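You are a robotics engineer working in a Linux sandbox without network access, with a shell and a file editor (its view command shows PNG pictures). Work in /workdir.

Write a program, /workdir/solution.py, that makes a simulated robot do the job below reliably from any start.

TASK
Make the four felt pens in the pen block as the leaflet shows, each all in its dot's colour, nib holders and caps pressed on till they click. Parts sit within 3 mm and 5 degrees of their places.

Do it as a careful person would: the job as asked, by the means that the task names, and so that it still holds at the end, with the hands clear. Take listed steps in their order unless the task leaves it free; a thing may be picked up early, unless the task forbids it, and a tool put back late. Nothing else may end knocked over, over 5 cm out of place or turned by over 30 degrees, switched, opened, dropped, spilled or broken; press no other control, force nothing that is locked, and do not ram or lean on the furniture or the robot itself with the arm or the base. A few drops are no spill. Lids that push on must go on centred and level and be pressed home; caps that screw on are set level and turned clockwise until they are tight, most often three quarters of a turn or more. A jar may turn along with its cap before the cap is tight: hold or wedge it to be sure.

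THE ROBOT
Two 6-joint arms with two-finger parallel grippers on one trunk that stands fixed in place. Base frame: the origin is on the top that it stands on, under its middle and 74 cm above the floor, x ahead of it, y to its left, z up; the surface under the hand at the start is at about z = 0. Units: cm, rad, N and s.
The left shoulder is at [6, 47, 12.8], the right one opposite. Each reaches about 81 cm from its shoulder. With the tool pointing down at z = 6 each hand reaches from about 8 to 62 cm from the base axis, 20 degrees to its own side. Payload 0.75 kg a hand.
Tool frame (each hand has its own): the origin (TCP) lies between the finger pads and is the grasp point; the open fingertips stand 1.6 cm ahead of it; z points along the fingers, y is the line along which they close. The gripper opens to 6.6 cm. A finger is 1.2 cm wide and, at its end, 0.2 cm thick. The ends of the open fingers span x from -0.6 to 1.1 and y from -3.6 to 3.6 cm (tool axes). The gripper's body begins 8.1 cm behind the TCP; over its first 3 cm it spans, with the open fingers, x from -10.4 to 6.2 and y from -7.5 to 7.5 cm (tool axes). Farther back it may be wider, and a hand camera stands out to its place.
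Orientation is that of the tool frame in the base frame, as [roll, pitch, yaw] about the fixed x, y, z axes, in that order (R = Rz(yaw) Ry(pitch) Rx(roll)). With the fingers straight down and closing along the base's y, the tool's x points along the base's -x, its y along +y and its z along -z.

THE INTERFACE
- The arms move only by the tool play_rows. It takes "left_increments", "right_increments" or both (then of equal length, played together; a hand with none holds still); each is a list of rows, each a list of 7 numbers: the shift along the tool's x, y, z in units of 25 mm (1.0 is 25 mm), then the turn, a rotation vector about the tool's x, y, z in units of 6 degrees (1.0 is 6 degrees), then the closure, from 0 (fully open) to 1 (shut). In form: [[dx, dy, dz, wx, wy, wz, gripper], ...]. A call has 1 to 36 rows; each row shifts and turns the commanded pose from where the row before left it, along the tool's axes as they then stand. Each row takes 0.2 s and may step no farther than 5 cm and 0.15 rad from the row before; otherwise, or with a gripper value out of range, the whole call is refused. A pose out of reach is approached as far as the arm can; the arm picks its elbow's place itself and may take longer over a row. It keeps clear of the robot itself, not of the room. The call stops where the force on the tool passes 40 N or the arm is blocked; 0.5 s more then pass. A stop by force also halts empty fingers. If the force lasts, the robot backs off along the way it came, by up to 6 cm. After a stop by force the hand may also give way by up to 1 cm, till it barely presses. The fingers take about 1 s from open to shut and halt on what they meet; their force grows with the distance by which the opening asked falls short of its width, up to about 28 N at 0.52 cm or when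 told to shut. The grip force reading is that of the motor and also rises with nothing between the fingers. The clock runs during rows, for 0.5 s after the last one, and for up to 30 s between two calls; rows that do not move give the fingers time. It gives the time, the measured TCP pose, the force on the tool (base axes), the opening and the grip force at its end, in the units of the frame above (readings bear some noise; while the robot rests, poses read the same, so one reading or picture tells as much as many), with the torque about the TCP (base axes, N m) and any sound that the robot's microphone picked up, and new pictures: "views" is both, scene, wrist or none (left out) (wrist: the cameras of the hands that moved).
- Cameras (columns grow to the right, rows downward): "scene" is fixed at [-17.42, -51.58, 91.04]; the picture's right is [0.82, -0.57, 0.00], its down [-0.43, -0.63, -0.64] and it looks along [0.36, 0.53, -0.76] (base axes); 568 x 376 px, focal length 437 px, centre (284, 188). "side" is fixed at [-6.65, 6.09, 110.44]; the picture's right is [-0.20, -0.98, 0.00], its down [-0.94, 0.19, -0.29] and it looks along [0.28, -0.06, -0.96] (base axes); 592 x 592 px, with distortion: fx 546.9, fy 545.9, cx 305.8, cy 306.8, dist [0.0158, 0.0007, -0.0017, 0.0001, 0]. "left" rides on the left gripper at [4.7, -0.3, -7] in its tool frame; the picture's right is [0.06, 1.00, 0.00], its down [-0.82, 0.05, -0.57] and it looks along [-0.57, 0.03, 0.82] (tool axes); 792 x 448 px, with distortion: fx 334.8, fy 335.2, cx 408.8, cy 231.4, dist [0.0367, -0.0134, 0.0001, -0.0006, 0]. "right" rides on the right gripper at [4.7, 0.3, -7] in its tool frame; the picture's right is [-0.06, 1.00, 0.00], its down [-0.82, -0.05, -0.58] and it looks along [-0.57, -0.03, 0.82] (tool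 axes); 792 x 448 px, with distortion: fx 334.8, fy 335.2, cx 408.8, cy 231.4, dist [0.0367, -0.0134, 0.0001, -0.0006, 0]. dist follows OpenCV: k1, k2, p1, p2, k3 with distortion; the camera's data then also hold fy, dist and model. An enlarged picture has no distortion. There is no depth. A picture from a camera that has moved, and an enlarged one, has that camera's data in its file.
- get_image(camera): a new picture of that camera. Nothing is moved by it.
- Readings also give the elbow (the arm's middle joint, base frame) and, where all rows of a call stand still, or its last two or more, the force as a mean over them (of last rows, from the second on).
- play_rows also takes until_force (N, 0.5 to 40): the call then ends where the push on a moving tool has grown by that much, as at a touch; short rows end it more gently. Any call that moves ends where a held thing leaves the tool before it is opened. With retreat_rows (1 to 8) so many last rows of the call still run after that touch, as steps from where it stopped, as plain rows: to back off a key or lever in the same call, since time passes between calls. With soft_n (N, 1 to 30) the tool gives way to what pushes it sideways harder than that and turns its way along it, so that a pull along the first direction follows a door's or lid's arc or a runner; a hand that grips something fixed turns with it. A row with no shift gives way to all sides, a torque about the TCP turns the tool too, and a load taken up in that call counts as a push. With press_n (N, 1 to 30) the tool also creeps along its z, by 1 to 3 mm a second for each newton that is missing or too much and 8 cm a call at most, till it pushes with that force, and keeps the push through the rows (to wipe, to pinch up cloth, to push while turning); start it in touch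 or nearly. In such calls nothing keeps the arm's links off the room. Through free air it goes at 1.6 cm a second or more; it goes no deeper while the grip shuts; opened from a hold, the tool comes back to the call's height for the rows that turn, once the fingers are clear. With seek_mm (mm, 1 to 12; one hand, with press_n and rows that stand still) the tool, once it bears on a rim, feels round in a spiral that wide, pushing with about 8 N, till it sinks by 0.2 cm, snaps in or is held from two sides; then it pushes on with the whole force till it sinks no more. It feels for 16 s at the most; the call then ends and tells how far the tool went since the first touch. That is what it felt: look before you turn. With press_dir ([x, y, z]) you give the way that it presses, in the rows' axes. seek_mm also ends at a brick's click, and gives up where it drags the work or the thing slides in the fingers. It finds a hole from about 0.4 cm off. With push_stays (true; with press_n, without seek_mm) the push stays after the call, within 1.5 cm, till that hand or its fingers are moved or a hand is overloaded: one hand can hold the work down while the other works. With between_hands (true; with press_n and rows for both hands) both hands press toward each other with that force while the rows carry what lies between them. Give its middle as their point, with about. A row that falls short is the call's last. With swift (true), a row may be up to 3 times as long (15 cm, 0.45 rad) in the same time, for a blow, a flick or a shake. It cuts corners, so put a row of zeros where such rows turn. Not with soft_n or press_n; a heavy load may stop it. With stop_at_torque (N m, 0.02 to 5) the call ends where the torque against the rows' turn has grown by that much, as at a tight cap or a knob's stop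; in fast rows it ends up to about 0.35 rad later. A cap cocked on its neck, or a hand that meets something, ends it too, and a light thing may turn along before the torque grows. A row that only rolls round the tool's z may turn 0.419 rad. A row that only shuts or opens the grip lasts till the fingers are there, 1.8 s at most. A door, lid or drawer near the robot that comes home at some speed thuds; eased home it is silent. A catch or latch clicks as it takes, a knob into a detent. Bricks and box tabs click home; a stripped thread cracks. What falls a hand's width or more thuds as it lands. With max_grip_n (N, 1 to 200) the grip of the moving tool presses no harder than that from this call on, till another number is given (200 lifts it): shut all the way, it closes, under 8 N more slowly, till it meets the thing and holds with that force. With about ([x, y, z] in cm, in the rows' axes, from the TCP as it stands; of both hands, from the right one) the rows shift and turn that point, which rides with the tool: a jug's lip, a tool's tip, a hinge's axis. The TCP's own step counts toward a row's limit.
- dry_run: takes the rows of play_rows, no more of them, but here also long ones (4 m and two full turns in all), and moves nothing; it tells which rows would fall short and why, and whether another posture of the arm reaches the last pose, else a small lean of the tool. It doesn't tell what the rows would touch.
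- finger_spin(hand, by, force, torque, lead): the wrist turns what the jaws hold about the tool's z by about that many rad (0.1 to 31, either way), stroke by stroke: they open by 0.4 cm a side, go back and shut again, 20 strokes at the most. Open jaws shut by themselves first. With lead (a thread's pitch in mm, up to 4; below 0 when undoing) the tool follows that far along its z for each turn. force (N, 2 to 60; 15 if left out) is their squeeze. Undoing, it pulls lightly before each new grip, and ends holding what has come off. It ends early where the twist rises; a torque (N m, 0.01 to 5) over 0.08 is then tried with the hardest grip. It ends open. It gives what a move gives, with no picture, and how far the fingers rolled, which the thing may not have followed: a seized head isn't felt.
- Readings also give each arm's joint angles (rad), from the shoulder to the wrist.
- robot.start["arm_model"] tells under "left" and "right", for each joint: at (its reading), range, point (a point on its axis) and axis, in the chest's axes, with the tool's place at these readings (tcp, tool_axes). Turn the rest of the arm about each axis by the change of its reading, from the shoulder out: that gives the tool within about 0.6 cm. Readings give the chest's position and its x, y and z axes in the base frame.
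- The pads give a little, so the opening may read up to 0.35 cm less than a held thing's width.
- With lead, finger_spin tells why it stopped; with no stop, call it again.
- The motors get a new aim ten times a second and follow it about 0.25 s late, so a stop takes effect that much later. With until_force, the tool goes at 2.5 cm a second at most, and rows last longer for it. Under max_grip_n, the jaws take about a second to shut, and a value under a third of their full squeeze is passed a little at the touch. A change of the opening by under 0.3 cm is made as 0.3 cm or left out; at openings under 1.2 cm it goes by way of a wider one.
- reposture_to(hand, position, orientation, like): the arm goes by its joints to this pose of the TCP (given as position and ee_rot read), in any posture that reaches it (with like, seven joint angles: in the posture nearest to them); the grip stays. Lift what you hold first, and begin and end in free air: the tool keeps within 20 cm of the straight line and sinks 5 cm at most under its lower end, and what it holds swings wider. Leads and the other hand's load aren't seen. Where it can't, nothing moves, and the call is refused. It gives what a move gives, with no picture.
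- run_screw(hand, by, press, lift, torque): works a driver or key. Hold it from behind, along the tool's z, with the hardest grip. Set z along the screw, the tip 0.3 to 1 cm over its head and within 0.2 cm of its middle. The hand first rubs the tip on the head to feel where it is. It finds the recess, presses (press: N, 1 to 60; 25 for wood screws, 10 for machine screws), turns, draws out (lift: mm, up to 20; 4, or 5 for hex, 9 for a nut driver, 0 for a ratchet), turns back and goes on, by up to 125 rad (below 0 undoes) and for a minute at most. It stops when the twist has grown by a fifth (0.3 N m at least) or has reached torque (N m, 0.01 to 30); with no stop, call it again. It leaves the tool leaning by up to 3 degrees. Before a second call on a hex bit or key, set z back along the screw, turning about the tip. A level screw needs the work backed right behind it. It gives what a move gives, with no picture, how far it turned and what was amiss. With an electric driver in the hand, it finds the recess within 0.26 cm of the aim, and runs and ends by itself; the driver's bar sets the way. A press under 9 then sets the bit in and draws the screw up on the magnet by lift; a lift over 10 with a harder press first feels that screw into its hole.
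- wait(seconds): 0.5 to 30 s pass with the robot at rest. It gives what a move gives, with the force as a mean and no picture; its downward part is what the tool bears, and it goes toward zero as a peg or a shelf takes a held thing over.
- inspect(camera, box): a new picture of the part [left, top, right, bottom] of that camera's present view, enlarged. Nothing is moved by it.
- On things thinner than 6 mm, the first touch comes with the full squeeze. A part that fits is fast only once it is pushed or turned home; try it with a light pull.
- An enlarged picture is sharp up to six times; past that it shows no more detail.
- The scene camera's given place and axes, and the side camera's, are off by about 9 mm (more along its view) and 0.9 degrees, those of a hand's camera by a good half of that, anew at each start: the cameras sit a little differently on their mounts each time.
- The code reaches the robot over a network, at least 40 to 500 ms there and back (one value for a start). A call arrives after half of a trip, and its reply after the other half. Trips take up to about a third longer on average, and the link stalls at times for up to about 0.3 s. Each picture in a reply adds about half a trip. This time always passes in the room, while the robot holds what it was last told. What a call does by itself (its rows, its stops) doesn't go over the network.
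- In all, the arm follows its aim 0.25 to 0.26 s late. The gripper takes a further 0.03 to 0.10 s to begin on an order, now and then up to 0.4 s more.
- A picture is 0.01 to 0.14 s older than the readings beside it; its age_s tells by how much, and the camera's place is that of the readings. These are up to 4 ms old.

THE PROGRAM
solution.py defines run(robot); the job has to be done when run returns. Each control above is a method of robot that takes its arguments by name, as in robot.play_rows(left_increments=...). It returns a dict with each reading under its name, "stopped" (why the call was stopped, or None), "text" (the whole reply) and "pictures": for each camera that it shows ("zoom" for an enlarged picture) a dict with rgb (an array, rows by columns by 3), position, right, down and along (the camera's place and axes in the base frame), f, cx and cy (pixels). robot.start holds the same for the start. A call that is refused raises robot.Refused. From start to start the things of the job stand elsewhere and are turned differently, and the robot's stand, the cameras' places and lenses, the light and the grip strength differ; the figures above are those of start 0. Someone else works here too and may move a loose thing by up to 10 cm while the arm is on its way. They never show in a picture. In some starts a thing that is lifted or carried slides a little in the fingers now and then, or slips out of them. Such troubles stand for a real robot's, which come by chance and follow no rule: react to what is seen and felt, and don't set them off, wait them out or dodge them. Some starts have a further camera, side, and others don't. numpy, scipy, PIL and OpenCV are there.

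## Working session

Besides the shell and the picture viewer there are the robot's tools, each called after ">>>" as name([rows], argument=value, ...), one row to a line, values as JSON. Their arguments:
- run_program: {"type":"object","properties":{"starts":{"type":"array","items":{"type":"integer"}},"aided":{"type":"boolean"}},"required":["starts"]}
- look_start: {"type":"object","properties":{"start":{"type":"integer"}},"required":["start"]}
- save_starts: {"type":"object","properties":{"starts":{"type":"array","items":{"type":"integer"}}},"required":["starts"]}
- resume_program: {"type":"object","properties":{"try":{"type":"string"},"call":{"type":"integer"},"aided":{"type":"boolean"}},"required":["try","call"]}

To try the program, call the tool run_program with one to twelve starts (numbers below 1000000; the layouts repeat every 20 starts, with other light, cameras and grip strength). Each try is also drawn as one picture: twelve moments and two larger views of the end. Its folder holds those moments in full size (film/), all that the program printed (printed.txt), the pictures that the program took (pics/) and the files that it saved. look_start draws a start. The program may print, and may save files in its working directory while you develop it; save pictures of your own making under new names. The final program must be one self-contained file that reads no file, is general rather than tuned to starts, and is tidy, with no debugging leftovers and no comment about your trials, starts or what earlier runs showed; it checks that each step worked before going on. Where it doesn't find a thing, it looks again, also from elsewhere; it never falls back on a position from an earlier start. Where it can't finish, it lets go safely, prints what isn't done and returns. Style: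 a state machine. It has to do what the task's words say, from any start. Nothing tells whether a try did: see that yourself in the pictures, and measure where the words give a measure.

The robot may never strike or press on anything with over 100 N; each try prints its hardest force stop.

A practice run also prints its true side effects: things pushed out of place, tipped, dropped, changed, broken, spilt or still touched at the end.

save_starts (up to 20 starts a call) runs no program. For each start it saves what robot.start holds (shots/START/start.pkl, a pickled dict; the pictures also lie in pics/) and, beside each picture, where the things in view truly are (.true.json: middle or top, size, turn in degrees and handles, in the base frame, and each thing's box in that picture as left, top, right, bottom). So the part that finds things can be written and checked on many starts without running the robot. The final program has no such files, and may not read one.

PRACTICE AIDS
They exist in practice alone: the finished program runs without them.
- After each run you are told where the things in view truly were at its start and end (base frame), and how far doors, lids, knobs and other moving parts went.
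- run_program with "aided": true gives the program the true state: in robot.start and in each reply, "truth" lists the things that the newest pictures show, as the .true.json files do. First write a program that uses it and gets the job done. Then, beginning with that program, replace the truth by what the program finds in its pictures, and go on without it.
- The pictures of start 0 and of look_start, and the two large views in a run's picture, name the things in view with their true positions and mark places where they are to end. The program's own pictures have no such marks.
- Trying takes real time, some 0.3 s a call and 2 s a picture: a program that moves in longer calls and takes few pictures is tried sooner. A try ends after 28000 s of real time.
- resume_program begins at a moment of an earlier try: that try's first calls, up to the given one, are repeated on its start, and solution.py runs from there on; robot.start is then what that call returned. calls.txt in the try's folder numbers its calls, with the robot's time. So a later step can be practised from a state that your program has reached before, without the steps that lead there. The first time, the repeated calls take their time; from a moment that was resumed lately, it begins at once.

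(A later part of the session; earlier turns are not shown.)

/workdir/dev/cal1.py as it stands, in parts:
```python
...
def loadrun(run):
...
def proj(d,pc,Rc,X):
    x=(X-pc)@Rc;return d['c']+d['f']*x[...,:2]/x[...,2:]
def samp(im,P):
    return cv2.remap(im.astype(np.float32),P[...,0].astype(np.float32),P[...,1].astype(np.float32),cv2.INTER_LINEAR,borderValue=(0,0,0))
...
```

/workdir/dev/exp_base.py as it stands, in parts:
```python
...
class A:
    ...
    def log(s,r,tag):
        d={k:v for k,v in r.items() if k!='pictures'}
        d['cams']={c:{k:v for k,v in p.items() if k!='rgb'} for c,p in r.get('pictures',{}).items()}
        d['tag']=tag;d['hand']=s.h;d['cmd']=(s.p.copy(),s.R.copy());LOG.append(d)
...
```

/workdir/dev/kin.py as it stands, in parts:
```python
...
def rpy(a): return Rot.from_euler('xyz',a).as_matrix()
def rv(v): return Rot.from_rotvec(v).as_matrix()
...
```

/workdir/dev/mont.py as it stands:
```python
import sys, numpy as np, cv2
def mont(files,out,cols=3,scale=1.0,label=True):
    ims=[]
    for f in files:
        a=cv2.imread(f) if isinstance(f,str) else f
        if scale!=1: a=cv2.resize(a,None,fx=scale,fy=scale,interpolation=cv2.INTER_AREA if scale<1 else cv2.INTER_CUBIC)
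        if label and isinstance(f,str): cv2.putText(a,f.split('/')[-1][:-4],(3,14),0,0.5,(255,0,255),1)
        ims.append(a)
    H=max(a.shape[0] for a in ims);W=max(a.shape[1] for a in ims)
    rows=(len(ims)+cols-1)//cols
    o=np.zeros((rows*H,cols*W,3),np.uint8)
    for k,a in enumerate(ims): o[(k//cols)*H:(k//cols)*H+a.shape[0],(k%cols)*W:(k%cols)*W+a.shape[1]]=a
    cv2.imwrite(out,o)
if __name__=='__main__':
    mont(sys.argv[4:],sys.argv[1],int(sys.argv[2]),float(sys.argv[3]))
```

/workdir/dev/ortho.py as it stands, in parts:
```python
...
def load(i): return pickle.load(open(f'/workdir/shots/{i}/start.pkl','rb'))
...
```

View /workdir/viz/a.png

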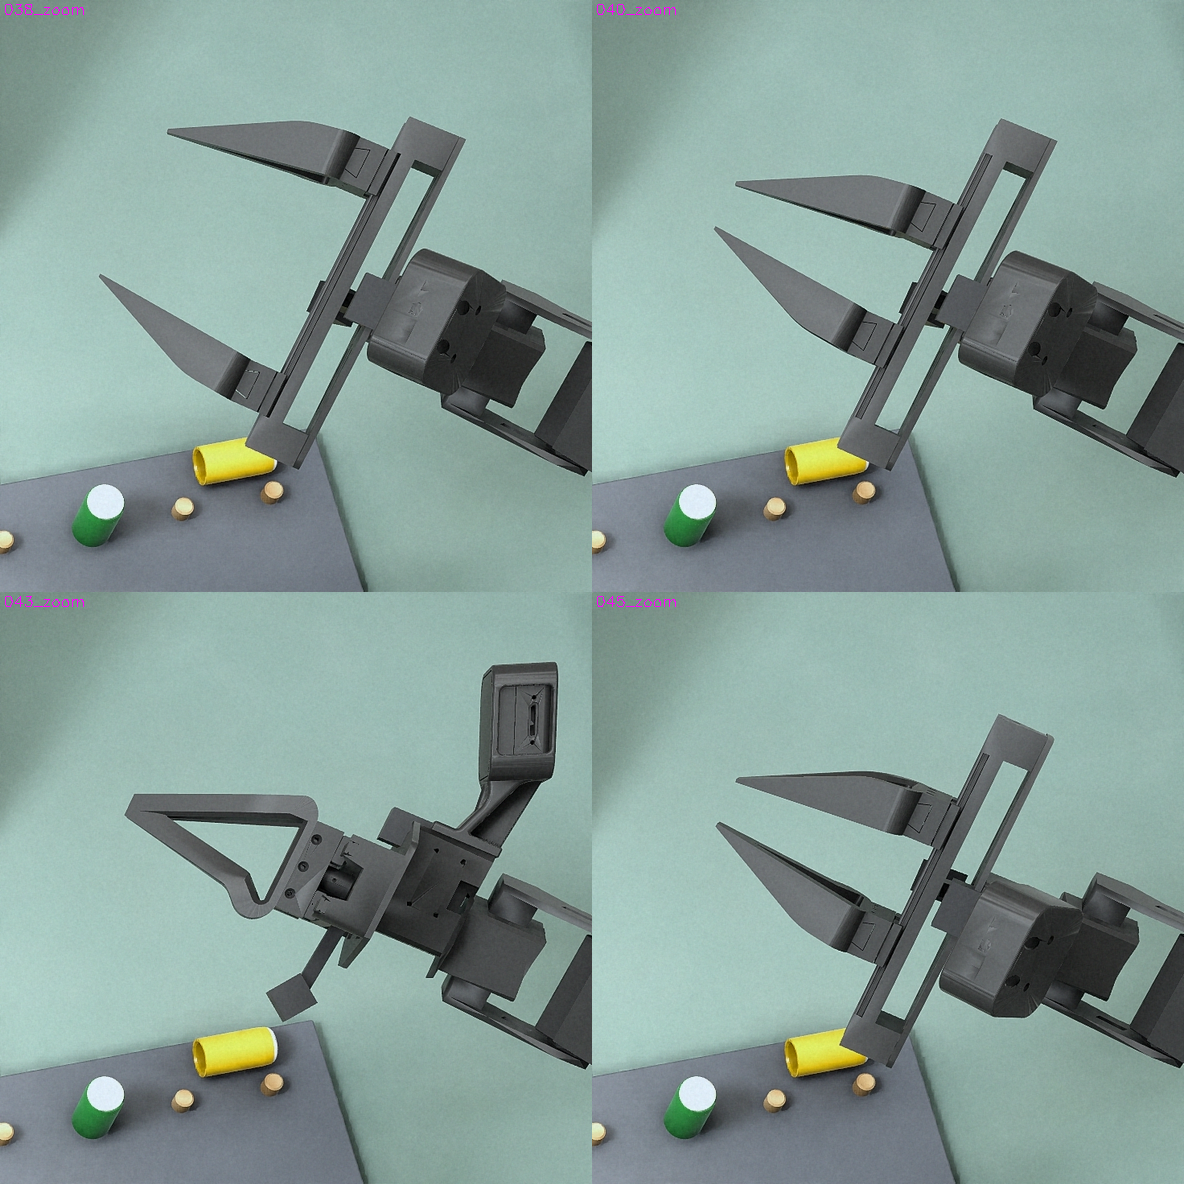

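```bash
cd /workdir && cat > dev/hand1.py <<'E'
import sys; sys.path.insert(0,'/workdir/dev')
from cal1 import *
from mont import mont
D=loadrun('runs/007_start0')
ims=[]
for d,ax,tip,back in [(D[1],1,(134,205),(357,294)),(D[2],0,(130,212),None)]:
    p=np.array(d['right_position']);R=rpy(d['right_ee_rot'])
    s=d['f']/np.linalg.norm(p-7*R[:,2]-d['pc']);print(s)
    if back is not None: u=np.array(tip,float)-back;u/=np.linalg.norm(u)
    else:
        u=proj(d,d['pc'],d['Rc'],p)-proj(d,d['pc'],d['Rc'],p-10*R[:,2]);u/=np.linalg.norm(u);print(u,U0,proj(D[1],D[1]['pc'],D[1]['Rc'],p)-proj(D[1],D[1]['pc'],D[1]['Rc'],p-10*R[:,2]));u=U0
    U0=u
    v=np.array([u[1],-u[0]]);k=40
    zs=np.arange(3,-21,-1/k);xs=np.arange(-12,9,1/k)
    Z,X=np.meshgrid(zs,xs)
    P=np.array(tip)+s*((Z-1.6)[...,None]*u+X[...,None]*v)
    im=np.clip(samp(d['im'],P)*1.3,0,255).astype(np.uint8)[...,::-1].copy()
    for z in range(2,-21,-1):
        for x in range(-11,9): cv2.circle(im,(int((3-z)*k),int((x+12)*k)),2 if (x%5==0 and z%5==0) else 1,(0,0,255) if x==0 or z==0 else (255,0,255),-1)
    ims.append(im)
mont(ims,'viz/a.png',2)
E
python3 dev/hand1.py
```

```text
21.769308163545933
21.75588200981788
[-0.94 -0.33] [-0.93 -0.37] [-220.14  -77.54]
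```

View /workdir/viz/a.png

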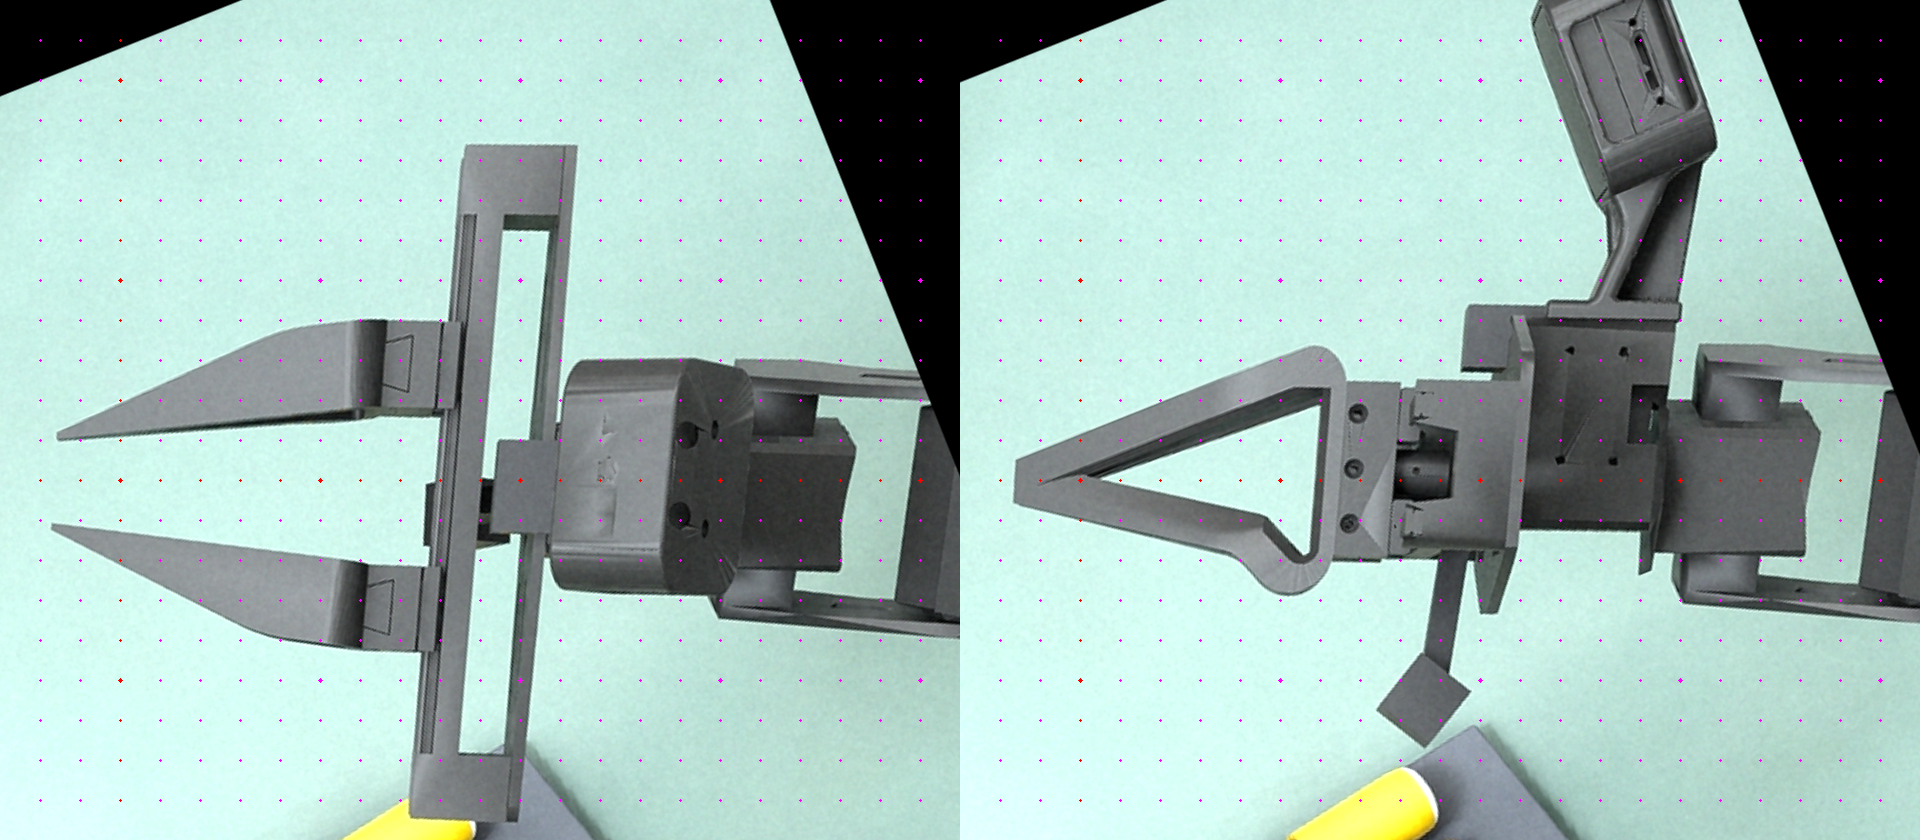

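```bash
cd /workdir && cat > dev/hand1.py <<'E'
import sys; sys.path.insert(0,'/workdir/dev')
from cal1 import *
from mont import mont
D=loadrun('runs/007_start0')
ims=[]
for d,ax,tip,rot in [(D[1],1,(134,205),0),(D[2],0,(130,212),0)]:
    p=np.array(d['right_position']);R=rpy(d['right_ee_rot'])
    if ax==1:
        best=min(np.arange(-.1,.1,.002),key=lambda a:abs(np.cross(np.array(tip)-(357,294),proj(d,d['pc'],d['Rc'],p)-proj(d,d['pc'],d['Rc'],p-10*(rv(a*R[:,0])@R)[:,2]))));W=rv(best*R[:,0]);print(best)
    R=W@R
    k=40
    zs=np.arange(3,-21,-1/k);xs=np.arange(-12,9,1/k)
    Z,X=np.meshgrid(zs,xs)
    P=proj(d,d['pc'],d['Rc'],p+Z[...,None]*R[:,2]+X[...,None]*R[:,ax])+np.array(tip)-proj(d,d['pc'],d['Rc'],p+1.6*R[:,2])
    im=np.clip(samp(d['im'],P)*1.3,0,255).astype(np.uint8)[...,::-1].copy()
    for z in range(2,-21,-1):
        for x in range(-11,9): cv2.circle(im,(int((3-z)*k),int((x+12)*k)),3 if (x%5==0 and z%5==0) else 1,(0,0,255) if x==0 or z==0 else (255,0,255),-1)
    ims.append(im)
mont(ims,'viz/a.png',2)
E
python3 dev/hand1.py 2>&1 | grep -v -i deprec
```

```text
  best=min(np.arange(-.1,.1,.002),key=lambda a:abs(np.cross(np.array(tip)-(357,294),proj(d,d['pc'],d['Rc'],p)-proj(d,d['pc'],d['Rc'],p-10*(rv(a*R[:,0])@R)[:,2]))));W=rv(best*R[:,0]);print(best)
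0.03800000000000012
```

View /workdir/viz/a.png

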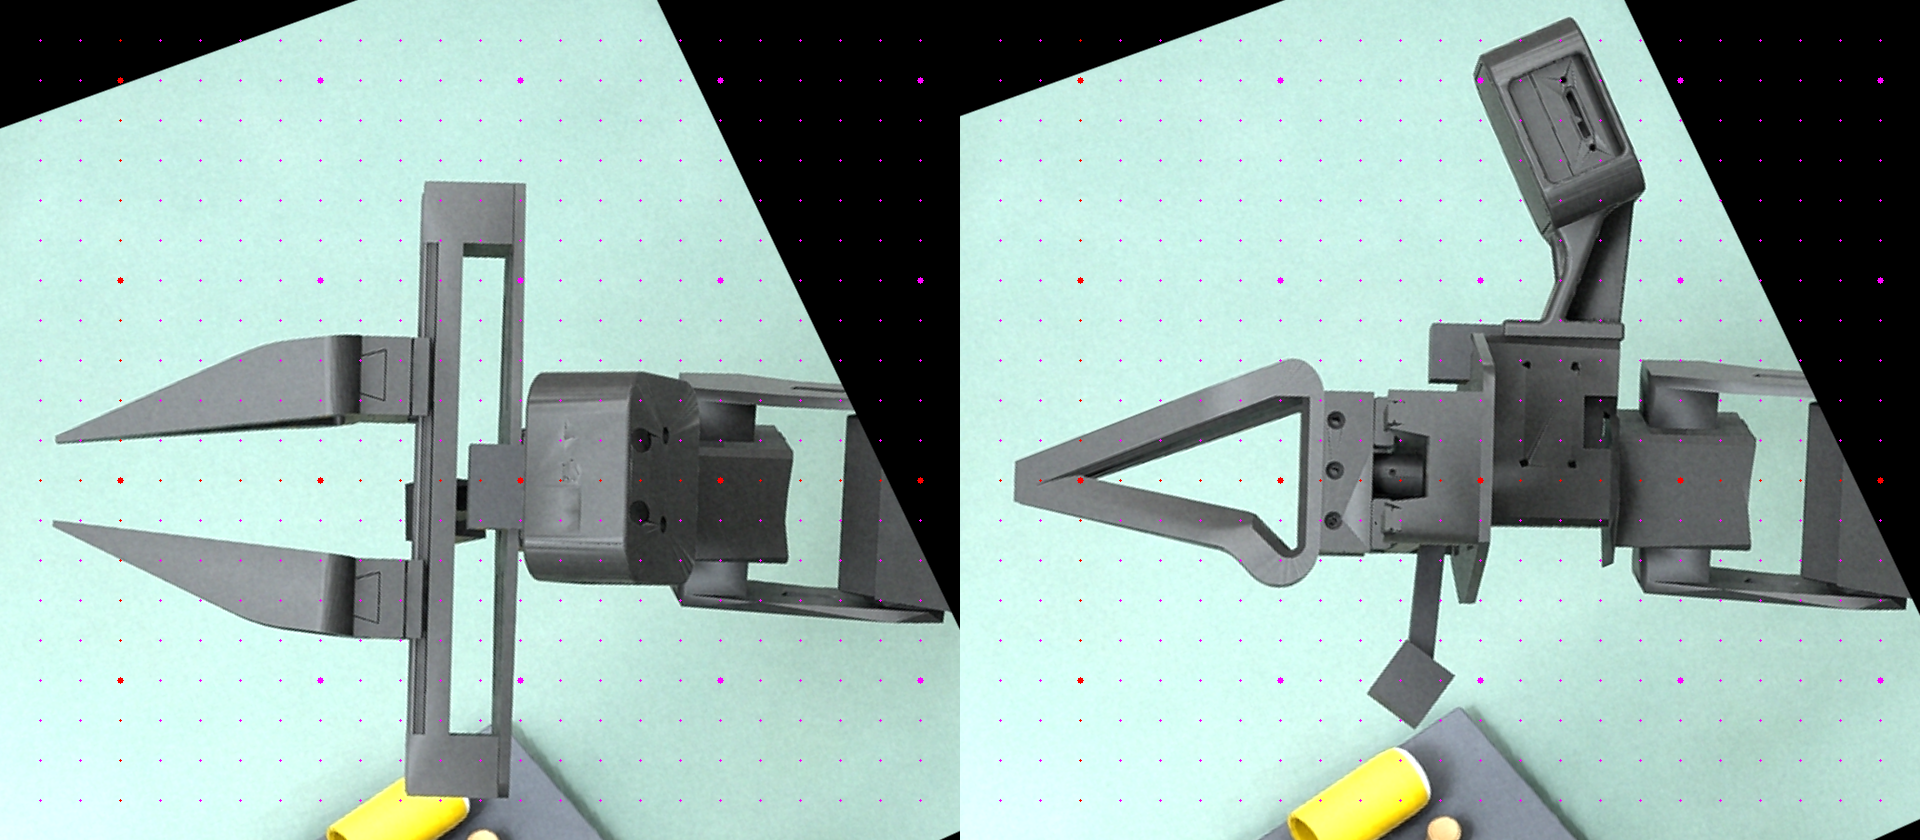

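```bash
cd /workdir && python3 - <<'E'
import pickle,numpy as np
for i in (0,9):
    s=pickle.load(open(f'shots/{i}/start.pkl','rb'))
    print([k for k in s])
    for h in('left','right'):
        print(h,s['arm_model'][h],s[h+'_joint angles'],s[h+'_position'],s[h+'_elbow'])
    print(s['chest position'],s['chest axes'])
for i in range(20):
    s=pickle.load(open(f'shots/{i}/start.pkl','rb'))
    print(i,s['chest position'],s['arm_model']['left']['point'][0],s['arm_model']['right']['point'][0],[ (round(s['pictures'][h]['f']),s['pictures'][h]['rgb'].shape[:2],np.round(s['pictures'][h].get('dist',[0]),3).tolist()[:2]) for h in('left','right')])
E
```

```text
['stopped', 'text', 'clock', 'left_position', 'left_ee_rot', 'left_wrist_force', 'left_torque', 'left_gripper_width', 'left_grasp_force', 'left_joint angles', 'left_elbow', 'right_position', 'right_ee_rot', 'right_wrist_force', 'right_torque', 'right_gripper_width', 'right_grasp_force', 'right_joint angles', 'right_elbow', 'chest position', 'chest axes', 'pictures', 'arm_model']
left {'at': [0.68557, 0.02548, 0.0, 1.55352, 0.00017, 1.57725, 0.68085], 'range': [[-3.05433, 3.05433], [-1.81514, 1.22173], [0.0, 0.0], [0.03491, 3.10669], [-3.05433, 3.05433], [-1.8326, 2.19911], [-3.05433, 3.05433]], 'point': [[6.0, 47.0, -4.8], [6.0, 47.0, 0.0], [6.0, 47.0, 0.0], [11.2, 42.75, 29.84], [26.68, 30.08, 29.68], [34.42, 23.75, 29.59], [34.3, 23.85, 19.12]], 'axis': [[0.0, 0.0, -1.0], [0.6331, 0.7741, 0.0], [0.0, 0.0, 0.0], [0.6331, 0.7741, 0.0], [-0.774, 0.6331, 0.0083], [0.6331, 0.7741, -0.0002], [0.0115, -0.0092, 0.9999]], 'slides': [False, False, False, False, False, False, False], 'tcp': [34.2, 23.94, 9.62], 'tool_axes': [[-0.9999, 0.0039, 0.0108], [0.004, 1.0, 0.0091], [-0.0107, 0.0092, -0.9999]]} [0.686, 0.026, 0.0, 1.553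, 0.0, 1.578, 0.681] [34.22, 23.93, 22.4] [11.19, 42.69, 42.6]
right {'at': [-0.00262, -0.06894, 0.0, 1.68669, 0.00087, 1.53676, -0.00227], 'range': [[-3.05433, 3.05433], [-1.81514, 1.22173], [0.0, 0.0], [0.03491, 3.10669], [-3.05433, 3.05433], [-1.8326, 2.19911], [-3.05433, 3.05433]], 'point': [[6.0, -47.0, -4.8], [6.0, -47.0, 0.0], [6.0, -47.0, 0.0], [9.88, -47.01, 30.34], [29.85, -47.06, 29.4], [39.84, -47.09, 28.94], [39.71, -47.08, 18.46]], 'axis': [[0.0, 0.0, 1.0], [0.0026, 1.0, 0.0], [0.0, 0.0, 0.0], [0.0026, 1.0, 0.0], [0.9989, -0.0026, -0.0469], [0.0027, 1.0, 0.0009], [-0.0129, 0.0009, -0.9999]], 'slides': [False, False, False, False, False, False, False], 'tcp': [39.59, -47.07, 8.96], 'tool_axes': [[-0.9999, 0.0012, 0.0121], [0.0013, 1.0, 0.0009], [-0.0121, 0.0009, -0.9999]]} [-0.003, -0.068, 0.0, 1.686, 0.0, 1.536, -0.002] [39.6, -47.06, 21.75] [9.89, -46.99, 43.11]
[-0.0, -0.02, 12.79] [[1.0, 0.0, 0.0], [0.0, 1.0, 0.0], [0.0, 0.0, 1.0]]
['stopped', 'text', 'clock', 'left_position', 'left_ee_rot', 'left_wrist_force', 'left_torque', 'left_gripper_width', 'left_grasp_force', 'left_joint angles', 'left_elbow', 'right_position', 'right_ee_rot', 'right_wrist_force', 'right_torque', 'right_gripper_width', 'right_grasp_force', 'right_joint angles', 'right_elbow', 'chest position', 'chest axes', 'pictures', 'arm_model']
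left {'at': [0.86568, 0.03403, 0.0, 1.42558, 0.00122, 1.69733, 0.8608], 'range': [[-3.05433, 3.05433], [-1.81514, 1.22173], [0.0, 0.0], [0.03491, 3.10669], [-3.05433, 3.05433], [-1.8326, 2.19911], [-3.05433, 3.05433]], 'point': [[6.0, 47.0, -4.8], [6.0, 47.0, 0.0], [6.0, 47.0, 0.0], [10.52, 41.69, 29.78], [23.4, 26.56, 32.0], [29.84, 18.99, 33.12], [29.73, 19.1, 22.64]], 'axis': [[0.0, 0.0, -1.0], [0.7615, 0.6482, 0.0], [0.0, 0.0, 0.0], [0.7615, 0.6482, 0.0], [-0.6442, 0.7568, -0.111], [0.7616, 0.6481, -0.0012], [0.0108, -0.0108, 0.9999]], 'slides': [False, False, False, False, False, False, False], 'tcp': [29.64, 19.2, 13.14], 'tool_axes': [[-0.9999, 0.0041, 0.01], [0.0042, 0.9999, 0.0107], [-0.01, 0.0108, -0.9999]]} [0.866, 0.033, 0.0, 1.426, 0.002, 1.696, 0.86] [29.66, 19.2, 25.93] [10.51, 41.69, 42.6]
right {'at': [1.05889, 0.32882, 0.0, 0.97756, 0.00087, 1.85162, 1.05488], 'range': [[-3.05433, 3.05433], [-1.81514, 1.22173], [0.0, 0.0], [0.03491, 3.10669], [-3.05433, 3.05433], [-1.8326, 2.19911], [-3.05433, 3.05433]], 'point': [[6.0, -47.0, -4.8], [6.0, -47.0, 0.0], [6.0, -47.0, 0.0], [13.5, -33.64, 26.47], [22.96, -16.81, 31.7], [27.69, -8.4, 34.32], [27.59, -8.54, 23.85]], 'axis': [[0.0, 0.0, 1.0], [-0.8719, 0.4898, 0.0], [0.0, 0.0, 0.0], [-0.8719, 0.4898, 0.0], [0.4727, 0.8415, 0.2615], [-0.872, 0.4896, 0.0009], [-0.0087, -0.0137, -0.9999]], 'slides': [False, False, False, False, False, False, False], 'tcp': [27.52, -8.67, 14.35], 'tool_axes': [[-1.0, -0.0035, 0.008], [-0.0036, 0.9999, -0.0137], [-0.0079, -0.0137, -0.9999]]} [1.059, 0.328, 0.0, 0.977, 0.002, 1.852, 1.054] [27.53, -8.67, 27.16] [13.49, -33.6, 39.3]
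[-0.0, 0.0, 12.79] [[1.0, 0.0, 0.0], [0.0, 1.0, 0.0], [0.0, 0.0, 1.0]]
0 [-0.0, -0.02, 12.79] [6.0, 47.0, -4.8] [6.0, -47.0, -4.8] [(335, (448, 792), [0.037, -0.013]), (335, (448, 792), [0.037, -0.013])]
1 [0.0, -0.02, 12.8] [6.0, 47.0, -4.8] [6.0, -47.0, -4.8] [(335, (448, 792), [0.037, -0.013]), (335, (448, 792), [0.037, -0.013])]
2 [-0.01, 0.01, 12.79] [6.0, 47.0, -4.8] [6.0, -47.0, -4.8] [(335, (448, 792), [0.037, -0.013]), (335, (448, 792), [0.037, -0.013])]
3 [-0.0, -0.01, 12.82] [6.0, 47.0, -4.8] [6.0, -47.0, -4.8] [(335, (448, 792), [0.037, -0.013]), (335, (448, 792), [0.037, -0.013])]
4 [0.01, -0.0, 12.82] [6.0, 47.0, -4.8] [6.0, -47.0, -4.8] [(335, (448, 792), [0.037, -0.013]), (335, (448, 792), [0.037, -0.013])]
5 [0.01, -0.0, 12.79] [6.0, 47.0, -4.8] [6.0, -47.0, -4.8] [(335, (448, 792), [0.037, -0.013]), (335, (448, 792), [0.037, -0.013])]
6 [0.01, -0.02, 12.82] [6.0, 47.0, -4.8] [6.0, -47.0, -4.8] [(335, (448, 792), [0.037, -0.013]), (335, (448, 792), [0.037, -0.013])]
7 [0.02, 0.0, 12.8] [6.0, 47.0, -4.8] [6.0, -47.0, -4.8] [(335, (448, 792), [0.037, -0.013]), (335, (448, 792), [0.037, -0.013])]
8 [0.01, -0.0, 12.8] [6.0, 47.0, -4.8] [6.0, -47.0, -4.8] [(335, (448, 792), [0.037, -0.013]), (335, (448, 792), [0.037, -0.013])]
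9 [-0.0, 0.0, 12.79] [6.0, 47.0, -4.8] [6.0, -47.0, -4.8] [(335, (448, 792), [0.037, -0.013]), (335, (448, 792), [0.037, -0.013])]
10 [-0.0, -0.01, 12.81] [6.0, 47.0, -4.8] [6.0, -47.0, -4.8] [(335, (448, 792), [0.037, -0.013]), (335, (448, 792), [0.037, -0.013])]
11 [-0.01, -0.0, 12.81] [6.0, 47.0, -4.8] [6.0, -47.0, -4.8] [(335, (448, 792), [0.037, -0.013]), (335, (448, 792), [0.037, -0.013])]
12 [-0.02, -0.0, 12.8] [6.0, 47.0, -4.8] [6.0, -47.0, -4.8] [(335, (448, 792), [0.037, -0.013]), (335, (448, 792), [0.037, -0.013])]
13 [-0.0, 0.01, 12.8] [6.0, 47.0, -4.8] [6.0, -47.0, -4.8] [(335, (448, 792), [0.037, -0.013]), (335, (448, 792), [0.037, -0.013])]
14 [0.01, -0.01, 12.8] [6.0, 47.0, -4.8] [6.0, -47.0, -4.8] [(335, (448, 792), [0.037, -0.013]), (335, (448, 792), [0.037, -0.013])]
15 [0.0, -0.01, 12.8] [6.0, 47.0, -4.8] [6.0, -47.0, -4.8] [(335, (448, 792), [0.037, -0.013]), (335, (448, 792), [0.037, -0.013])]
16 [0.01, 0.02, 12.79] [6.0, 47.0, -4.8] [6.0, -47.0, -4.8] [(335, (448, 792), [0.037, -0.013]), (335, (448, 792), [0.037, -0.013])]
17 [0.01, -0.02, 12.78] [6.0, 47.0, -4.8] [6.0, -47.0, -4.8] [(335, (448, 792), [0.037, -0.013]), (335, (448, 792), [0.037, -0.013])]
18 [0.01, 0.0, 12.8] [6.0, 47.0, -4.8] [6.0, -47.0, -4.8] [(335, (448, 792), [0.037, -0.013]), (335, (448, 792), [0.037, -0.013])]
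19 [-0.02, -0.0, 12.81] [6.0, 47.0, -4.8] [6.0, -47.0, -4.8] [(335, (448, 792), [0.037, -0.013]), (335, (448, 792), [0.037, -0.013])]
```

```bash
cd /workdir && cat > dev/k2.py <<'E'
import numpy as np
from scipy.spatial.transform import Rotation as Rot
UPPER=np.array([5.955,0,30.]);FORE=30.;HAND=19.98
FLANGE=np.array([[0,0,1.],[0,1,0],[-1,0,0]])
def turn(axis,a):
    a=np.asarray(a,float);R=np.zeros(a.shape+(3,3));i,j=(axis+1)%3,(axis+2)%3
    R[...,axis,axis]=1;R[...,i,i]=R[...,j,j]=np.cos(a);R[...,j,i]=np.sin(a);R[...,i,j]=-np.sin(a);return R
def links(q):
    w=turn(2,q[...,0]);e=w@turn(1,q[...,1])@UPPER;f=w@turn(1,q[...,1]+q[...,2]-np.pi/2);wr=e+FORE*f[...,0]
    R=f@turn(0,q[...,3])@turn(1,q[...,4])@turn(0,q[...,5])@FLANGE
    return e,wr,R,wr+HAND*R[...,2]
def ik(p,R):
    w=p-HAND*R[...,2];D=np.linalg.norm(w,axis=-1);L=np.linalg.norm(UPPER)
    q1=np.arctan2(w[...,1],w[...,0])
    up=np.pi/2-np.arcsin(w[...,2]/D)-np.arccos((L*L+D*D-FORE**2)/(2*L*D));fo=up+np.pi-np.arccos((L*L+FORE**2-D*D)/(2*L*FORE))
    q2=up-np.arctan2(UPPER[0],UPPER[2]);M=np.swapaxes(turn(2,q1)@turn(1,fo-np.pi/2),-1,-2)@R@FLANGE.T
    return np.stack([q1,q2,fo-q2,np.arctan2(M[...,1,0],-M[...,2,0]),np.arccos(M[...,0,0]),np.arctan2(M[...,0,1],M[...,0,2])],-1)
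def load(q):
    Q=q[...,None,:]+1e-4*np.vstack([np.zeros(6),np.eye(6)]);e,w,R,p=links(Q)
    U=(0.9*e[...,2]+0.6*w[...,2]+0.95*(w+R@[-1,0,8.5])[...,2])*0.0981
    return -(U[...,1:]-U[...,:1])/1e-4
E
python3 - <<'E'
import sys;sys.path.insert(0,'/workdir/dev')
from k2 import *
import pickle
np.set_printoptions(precision=1,suppress=True,linewidth=220)
for s in (1,4,9,13):
    L=pickle.load(open(f'/workdir/runs/006_start{s}/log.pkl','rb'))
    prev=None;E=[]
    for d in L:
        h=d['hand'];sg=1 if h=='right' else -1;S=np.array([6,-47*sg,12.8])
        q=np.array(d[h+'_joint angles'])[[0,1,3,4,5,6]]*[sg,1,1,sg,1,sg]
        e,w,R,p=links(q);E.append(np.r_[10*(p+S-d[h+'_position']),1e3*Rot.from_matrix(R.T@Rot.from_euler('xyz',d[h+'_ee_rot']).as_matrix()).as_rotvec()])
        if d['tag'] in('fr-','fr+') and h=='right':
            lag=1e3*(q-ik(d['cmd'][0]-S,d['cmd'][1]))
            F=np.array(d[h+'_wrist_force']);T=np.array(d[h+'_torque'])
            Q=q+1e-5*np.eye(6);_,_,Rj,pj=links(Q);Jp=(pj-p)/1e-5/100;Jr=Rot.from_matrix(Rj@R.T).as_rotvec()/1e-5
            tau=Jp@F+Jr@T
            if d['tag']=='fr-': prev=lag,tau
            else: print(s,'load',load(q),'b',(lag+prev[0])/2,'w',abs(lag-prev[0])/2,'kp',(tau-prev[1])/(lag-prev[0])*1e3)
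    print('fk err',np.mean(E,0),np.std(E,0))
E
```

```text
1 load [-0.   2.1  4.6  0.   0.1 -0. ] b [ 4.1  4.3  9.9 -0.5 -0.8  3.1] w [0.  8.5 9.5 2.5 6.  0. ] kp [ -inf -11.  122.2  94.9 -56.6  -inf]
1 load [-0.   6.4  4.6  0.   0.1 -0. ] b [-2.8 12.6 10.1  1.   0.3 -2.3] w [ 1.  13.5  8.5  4.   6.5  2.5] kp [ -56.    -8.3  177.1    4.6 -147.7    2.3]
1 load [-0.   9.3  4.3  0.1  0.  -0. ] b [-2.8 17.2 15.9  1.  -4.7 -0.8] w [ 2.5 21.  17.5  1.  10.5  0.5] kp [  56.8  -31.6  102.4   94.7 -157.   -52.3]
fk err [-0.1 -0.  -0.2 -0.2 -1.  -0. ] [0.2 0.2 0.3 1.  1.3 1.2]
4 load [-0.   2.1  4.6  0.   0.1 -0. ] b [ 0.1  5.3  8.4  1.   0.7 -5.9] w [1.  6.5 8.  4.  4.5 2. ] kp [-14.7  10.3  95.3  -0.2 -56.6 -10.2]
4 load [-0.   6.4  4.6  0.   0.1 -0. ] b [-0.8 12.6 11.6 -1.5 -2.2  1.7] w [ 1.  13.5  9.   1.5  5.   1.5] kp [ -22.7  -21.2  179.7   20.2 -180.7   -4.2]
4 load [-0.   9.3  4.3  0.1  0.  -0. ] b [-3.3 17.2  2.4 -4.5  2.8 -8.8] w [ 2.  19.  18.   2.5 11.   5.5] kp [ -90.6  -45.5  107.9  -21.5 -159.     0.8]
fk err [-0.1 -0.1 -0.1 -0.  -0.8  0. ] [0.2 0.2 0.3 1.  1.  1.3]
9 load [-0.   2.1  4.6  0.   0.1 -0. ] b [ 1.6  3.8  6.4 -1.5  2.7 -0.9] w [2.5 6.  8.  3.5 4.5 0. ] kp [-12.3  12.2 128.8   6.7 -91.1   inf]
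9 load [-0.   6.4  4.6  0.   0.1 -0. ] b [-0.8 13.6  8.1  1.5  1.8 -2.3] w [ 3.  10.5  8.5  1.5  6.   4.5] kp [ -63.8    2.6  166.1  -31.9 -153.1    3.2]
9 load [-0.   9.3  4.2  0.1  0.  -0. ] b [ 0.7 23.7 -0.1 -0.   6.8  0.2] w [ 1.  16.5 10.5  3.   7.   3.5] kp [ 102.4  -36.   183.2   -7.7 -271.6   -0.1]
fk err [-0.  -0.  -0.  -0.1 -0.6  0.1] [0.2 0.2 0.3 0.9 0.8 1.2]
13 load [-0.   2.1  4.6  0.   0.1 -0. ] b [ 0.6  3.8  8.4 -1.   1.7 -0.4] w [3.5 6.  8.  1.  3.5 3.5] kp [  16.6  -28.3  165.6   89.1 -100.3   -3.1]
13 load [-0.   6.4  4.6  0.   0.1 -0. ] b [ 2.7 10.1 11.6 -1.5  2.3 -0.8] w [ 0.5 12.   9.   1.5  4.5  3. ] kp [ 180.9   -7.6  132.    67.1 -169.7   -3.8]
13 load [-0.   9.2  4.3  0.1  0.  -0. ] b [ 2.7  9.7 25.4 -1.  -7.2 -1.8] w [ 3.  18.5 13.   1.   7.   1.5] kp [  97.   -38.4  112.8  156.2 -181.6  -11.2]
fk err [-0.  -0.  -0.2  0.1 -1.  -0.2] [0.2 0.2 0.3 1.  0.9 1.2]<stdin>:18: RuntimeWarning: divide by zero encountered in divide
```

```bash
cd /workdir && python3 - <<'E'
import sys;sys.path.insert(0,'/workdir/dev')
from k2 import *
import pickle
np.set_printoptions(precision=2,suppress=True,linewidth=220)
E=[]
for i in range(20):
    d=pickle.load(open(f'shots/{i}/start.pkl','rb'))
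    for h in('left','right'):
        sg=1 if h=='right' else -1;S=np.array([6,-47*sg,12.8]);sel=lambda a:np.array(a)[[0,1,3,4,5,6]]*[sg,1,1,sg,1,sg]
        qa=sel(d['arm_model'][h]['at']);qr=sel(d[h+'_joint angles'])
        _,_,Ra,pa=links(qa);_,_,Rr,pr=links(qr);p=np.array(d[h+'_position'])-S;R=Rot.from_euler('xyz',d[h+'_ee_rot']).as_matrix()
        c=d['pictures'][h];pc=c['position']-S;Rc=np.array([c['right'],c['down'],c['along']]).T
        lv=lambda M:1e3*Rot.from_matrix(M).as_rotvec()
        R0=np.array([[-.06*sg,1,0],[-.82,-.05*sg,-.575],[-.57,-.03*sg,.82]]).T
        E.append(np.r_[1e3*(qr-qa),10*(p-pa),10*(p-pr),lv(Ra.T@R),lv(Rr.T@R),10*Ra.T@(pc-pa),10*Rr.T@(pc-pr),10*R.T@(pc-p),lv(R0.T@Ra.T@Rc),lv(R0.T@Rr.T@Rc)])
        if i==0: print(c['position'],c['right'],{k:v for k,v in c.items() if k not in('rgb',)})
E=np.array(E)[1::2]
for n,s in zip(['qr-qa','p-pa','p-pr','R-Ra','R-Rr','cam a','cam r','cam p','camrot a','camrot r'],[slice(0,6)]+[slice(6+3*i,9+3*i) for i in range(9)]): print(n,E[:,s].mean(0),E[:,s].std(0))
E
```

```text
[29.6  23.72 29.47] [-0.06  1.    0.01] {'position': array([29.6 , 23.72, 29.47]), 'right': array([-0.06,  1.  ,  0.01]), 'down': array([0.82, 0.04, 0.57]), 'along': array([ 0.56,  0.04, -0.82]), 'f': 334.8, 'cx': 408.8, 'cy': 231.4, 'fy': 335.2, 'dist': array([ 0.04, -0.01,  0.  , -0.  ,  0.  ]), 'model': 'radial', 'age_s': 0.135}
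[ 35.05 -46.77  28.79] [ 0.06  1.   -0.  ] {'position': array([ 35.05, -46.77,  28.79]), 'right': array([ 0.06,  1.  , -0.  ]), 'down': array([ 0.82, -0.05,  0.56]), 'along': array([ 0.56, -0.03, -0.83]), 'f': 334.8, 'cx': 408.8, 'cy': 231.4, 'fy': 335.2, 'dist': array([ 0.04, -0.01,  0.  , -0.  ,  0.  ]), 'model': 'radial', 'age_s': 0.114}
qr-qa [-0.04 -0.09  0.02  0.12 -0.03  0.11] [0.47 0.5  0.54 0.59 0.63 0.71]
p-pa [0.1  0.08 0.07] [0.09 0.13 0.12]
p-pr [0.12 0.1  0.04] [0.22 0.24 0.28]
R-Ra [-0.2  -0.7   0.76] [0.59 0.64 0.76]
R-Rr [-0.18 -0.68  0.64] [0.91 1.03 1.11]
cam a [ 46.92   2.75 -69.74] [0.85 0.62 0.67]
cam r [ 46.91   2.77 -69.71] [0.86 0.63 0.75]
cam p [ 46.98   2.65 -69.7 ] [0.86 0.58 0.67]
camrot a [-3.95 -2.52  0.11] [1.02 1.26 0.95]
camrot r [-3.93 -2.47  0.01] [1.4  1.41 1.09]
```

```bash
cd /workdir && python3 - <<'E'
import sys;sys.path.insert(0,'dev')
import pickle,numpy as np,cv2,glob
from mont import mont
ims=[];src=[]
for i in range(20):
    d=pickle.load(open(f'shots/{i}/start.pkl','rb'))
    a=np.vstack([d['pictures'][h]['rgb'][:260] for h in('left','right')])
    src.append(cv2.resize(a[...,::-1],None,fx=.4,fy=.4,interpolation=cv2.INTER_AREA))
    f=cv2.GaussianBlur(a.astype(np.float32),(0,0),.8).reshape(-1,3);f=f[f.max(1)>45]+8
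    x=np.log(f[:,0]/f[:,1]);y=np.log(f[:,1]/f[:,2])
    H=np.histogram2d(y,x,bins=(208,316),range=((-2,3),(-2.5,2.5)))[0]
    Y,X=np.meshgrid(np.linspace(-2,3,208),np.linspace(-2.5,2.5,316),indexing='ij')
    col=np.stack([np.exp(-Y),np.ones_like(X),np.exp(X)],-1);col/=col.max(-1,keepdims=True)
    im=(col*np.clip(np.log1p(H)/3,0,1)[...,None]*255).astype(np.uint8)[::-1].copy()
    for xx in np.arange(-2,2.1,.5):
        for yy in np.arange(-1.5,2.6,.5): im[int((3-yy)/5*208),int((xx+2.5)/5*316)]=255
    ims.append(im)
mont(sum([src[k:k+5]+ims[k:k+5] for k in range(0,15,5)],[]),'viz/a.png',5)
E
```

```text
(no output)
```

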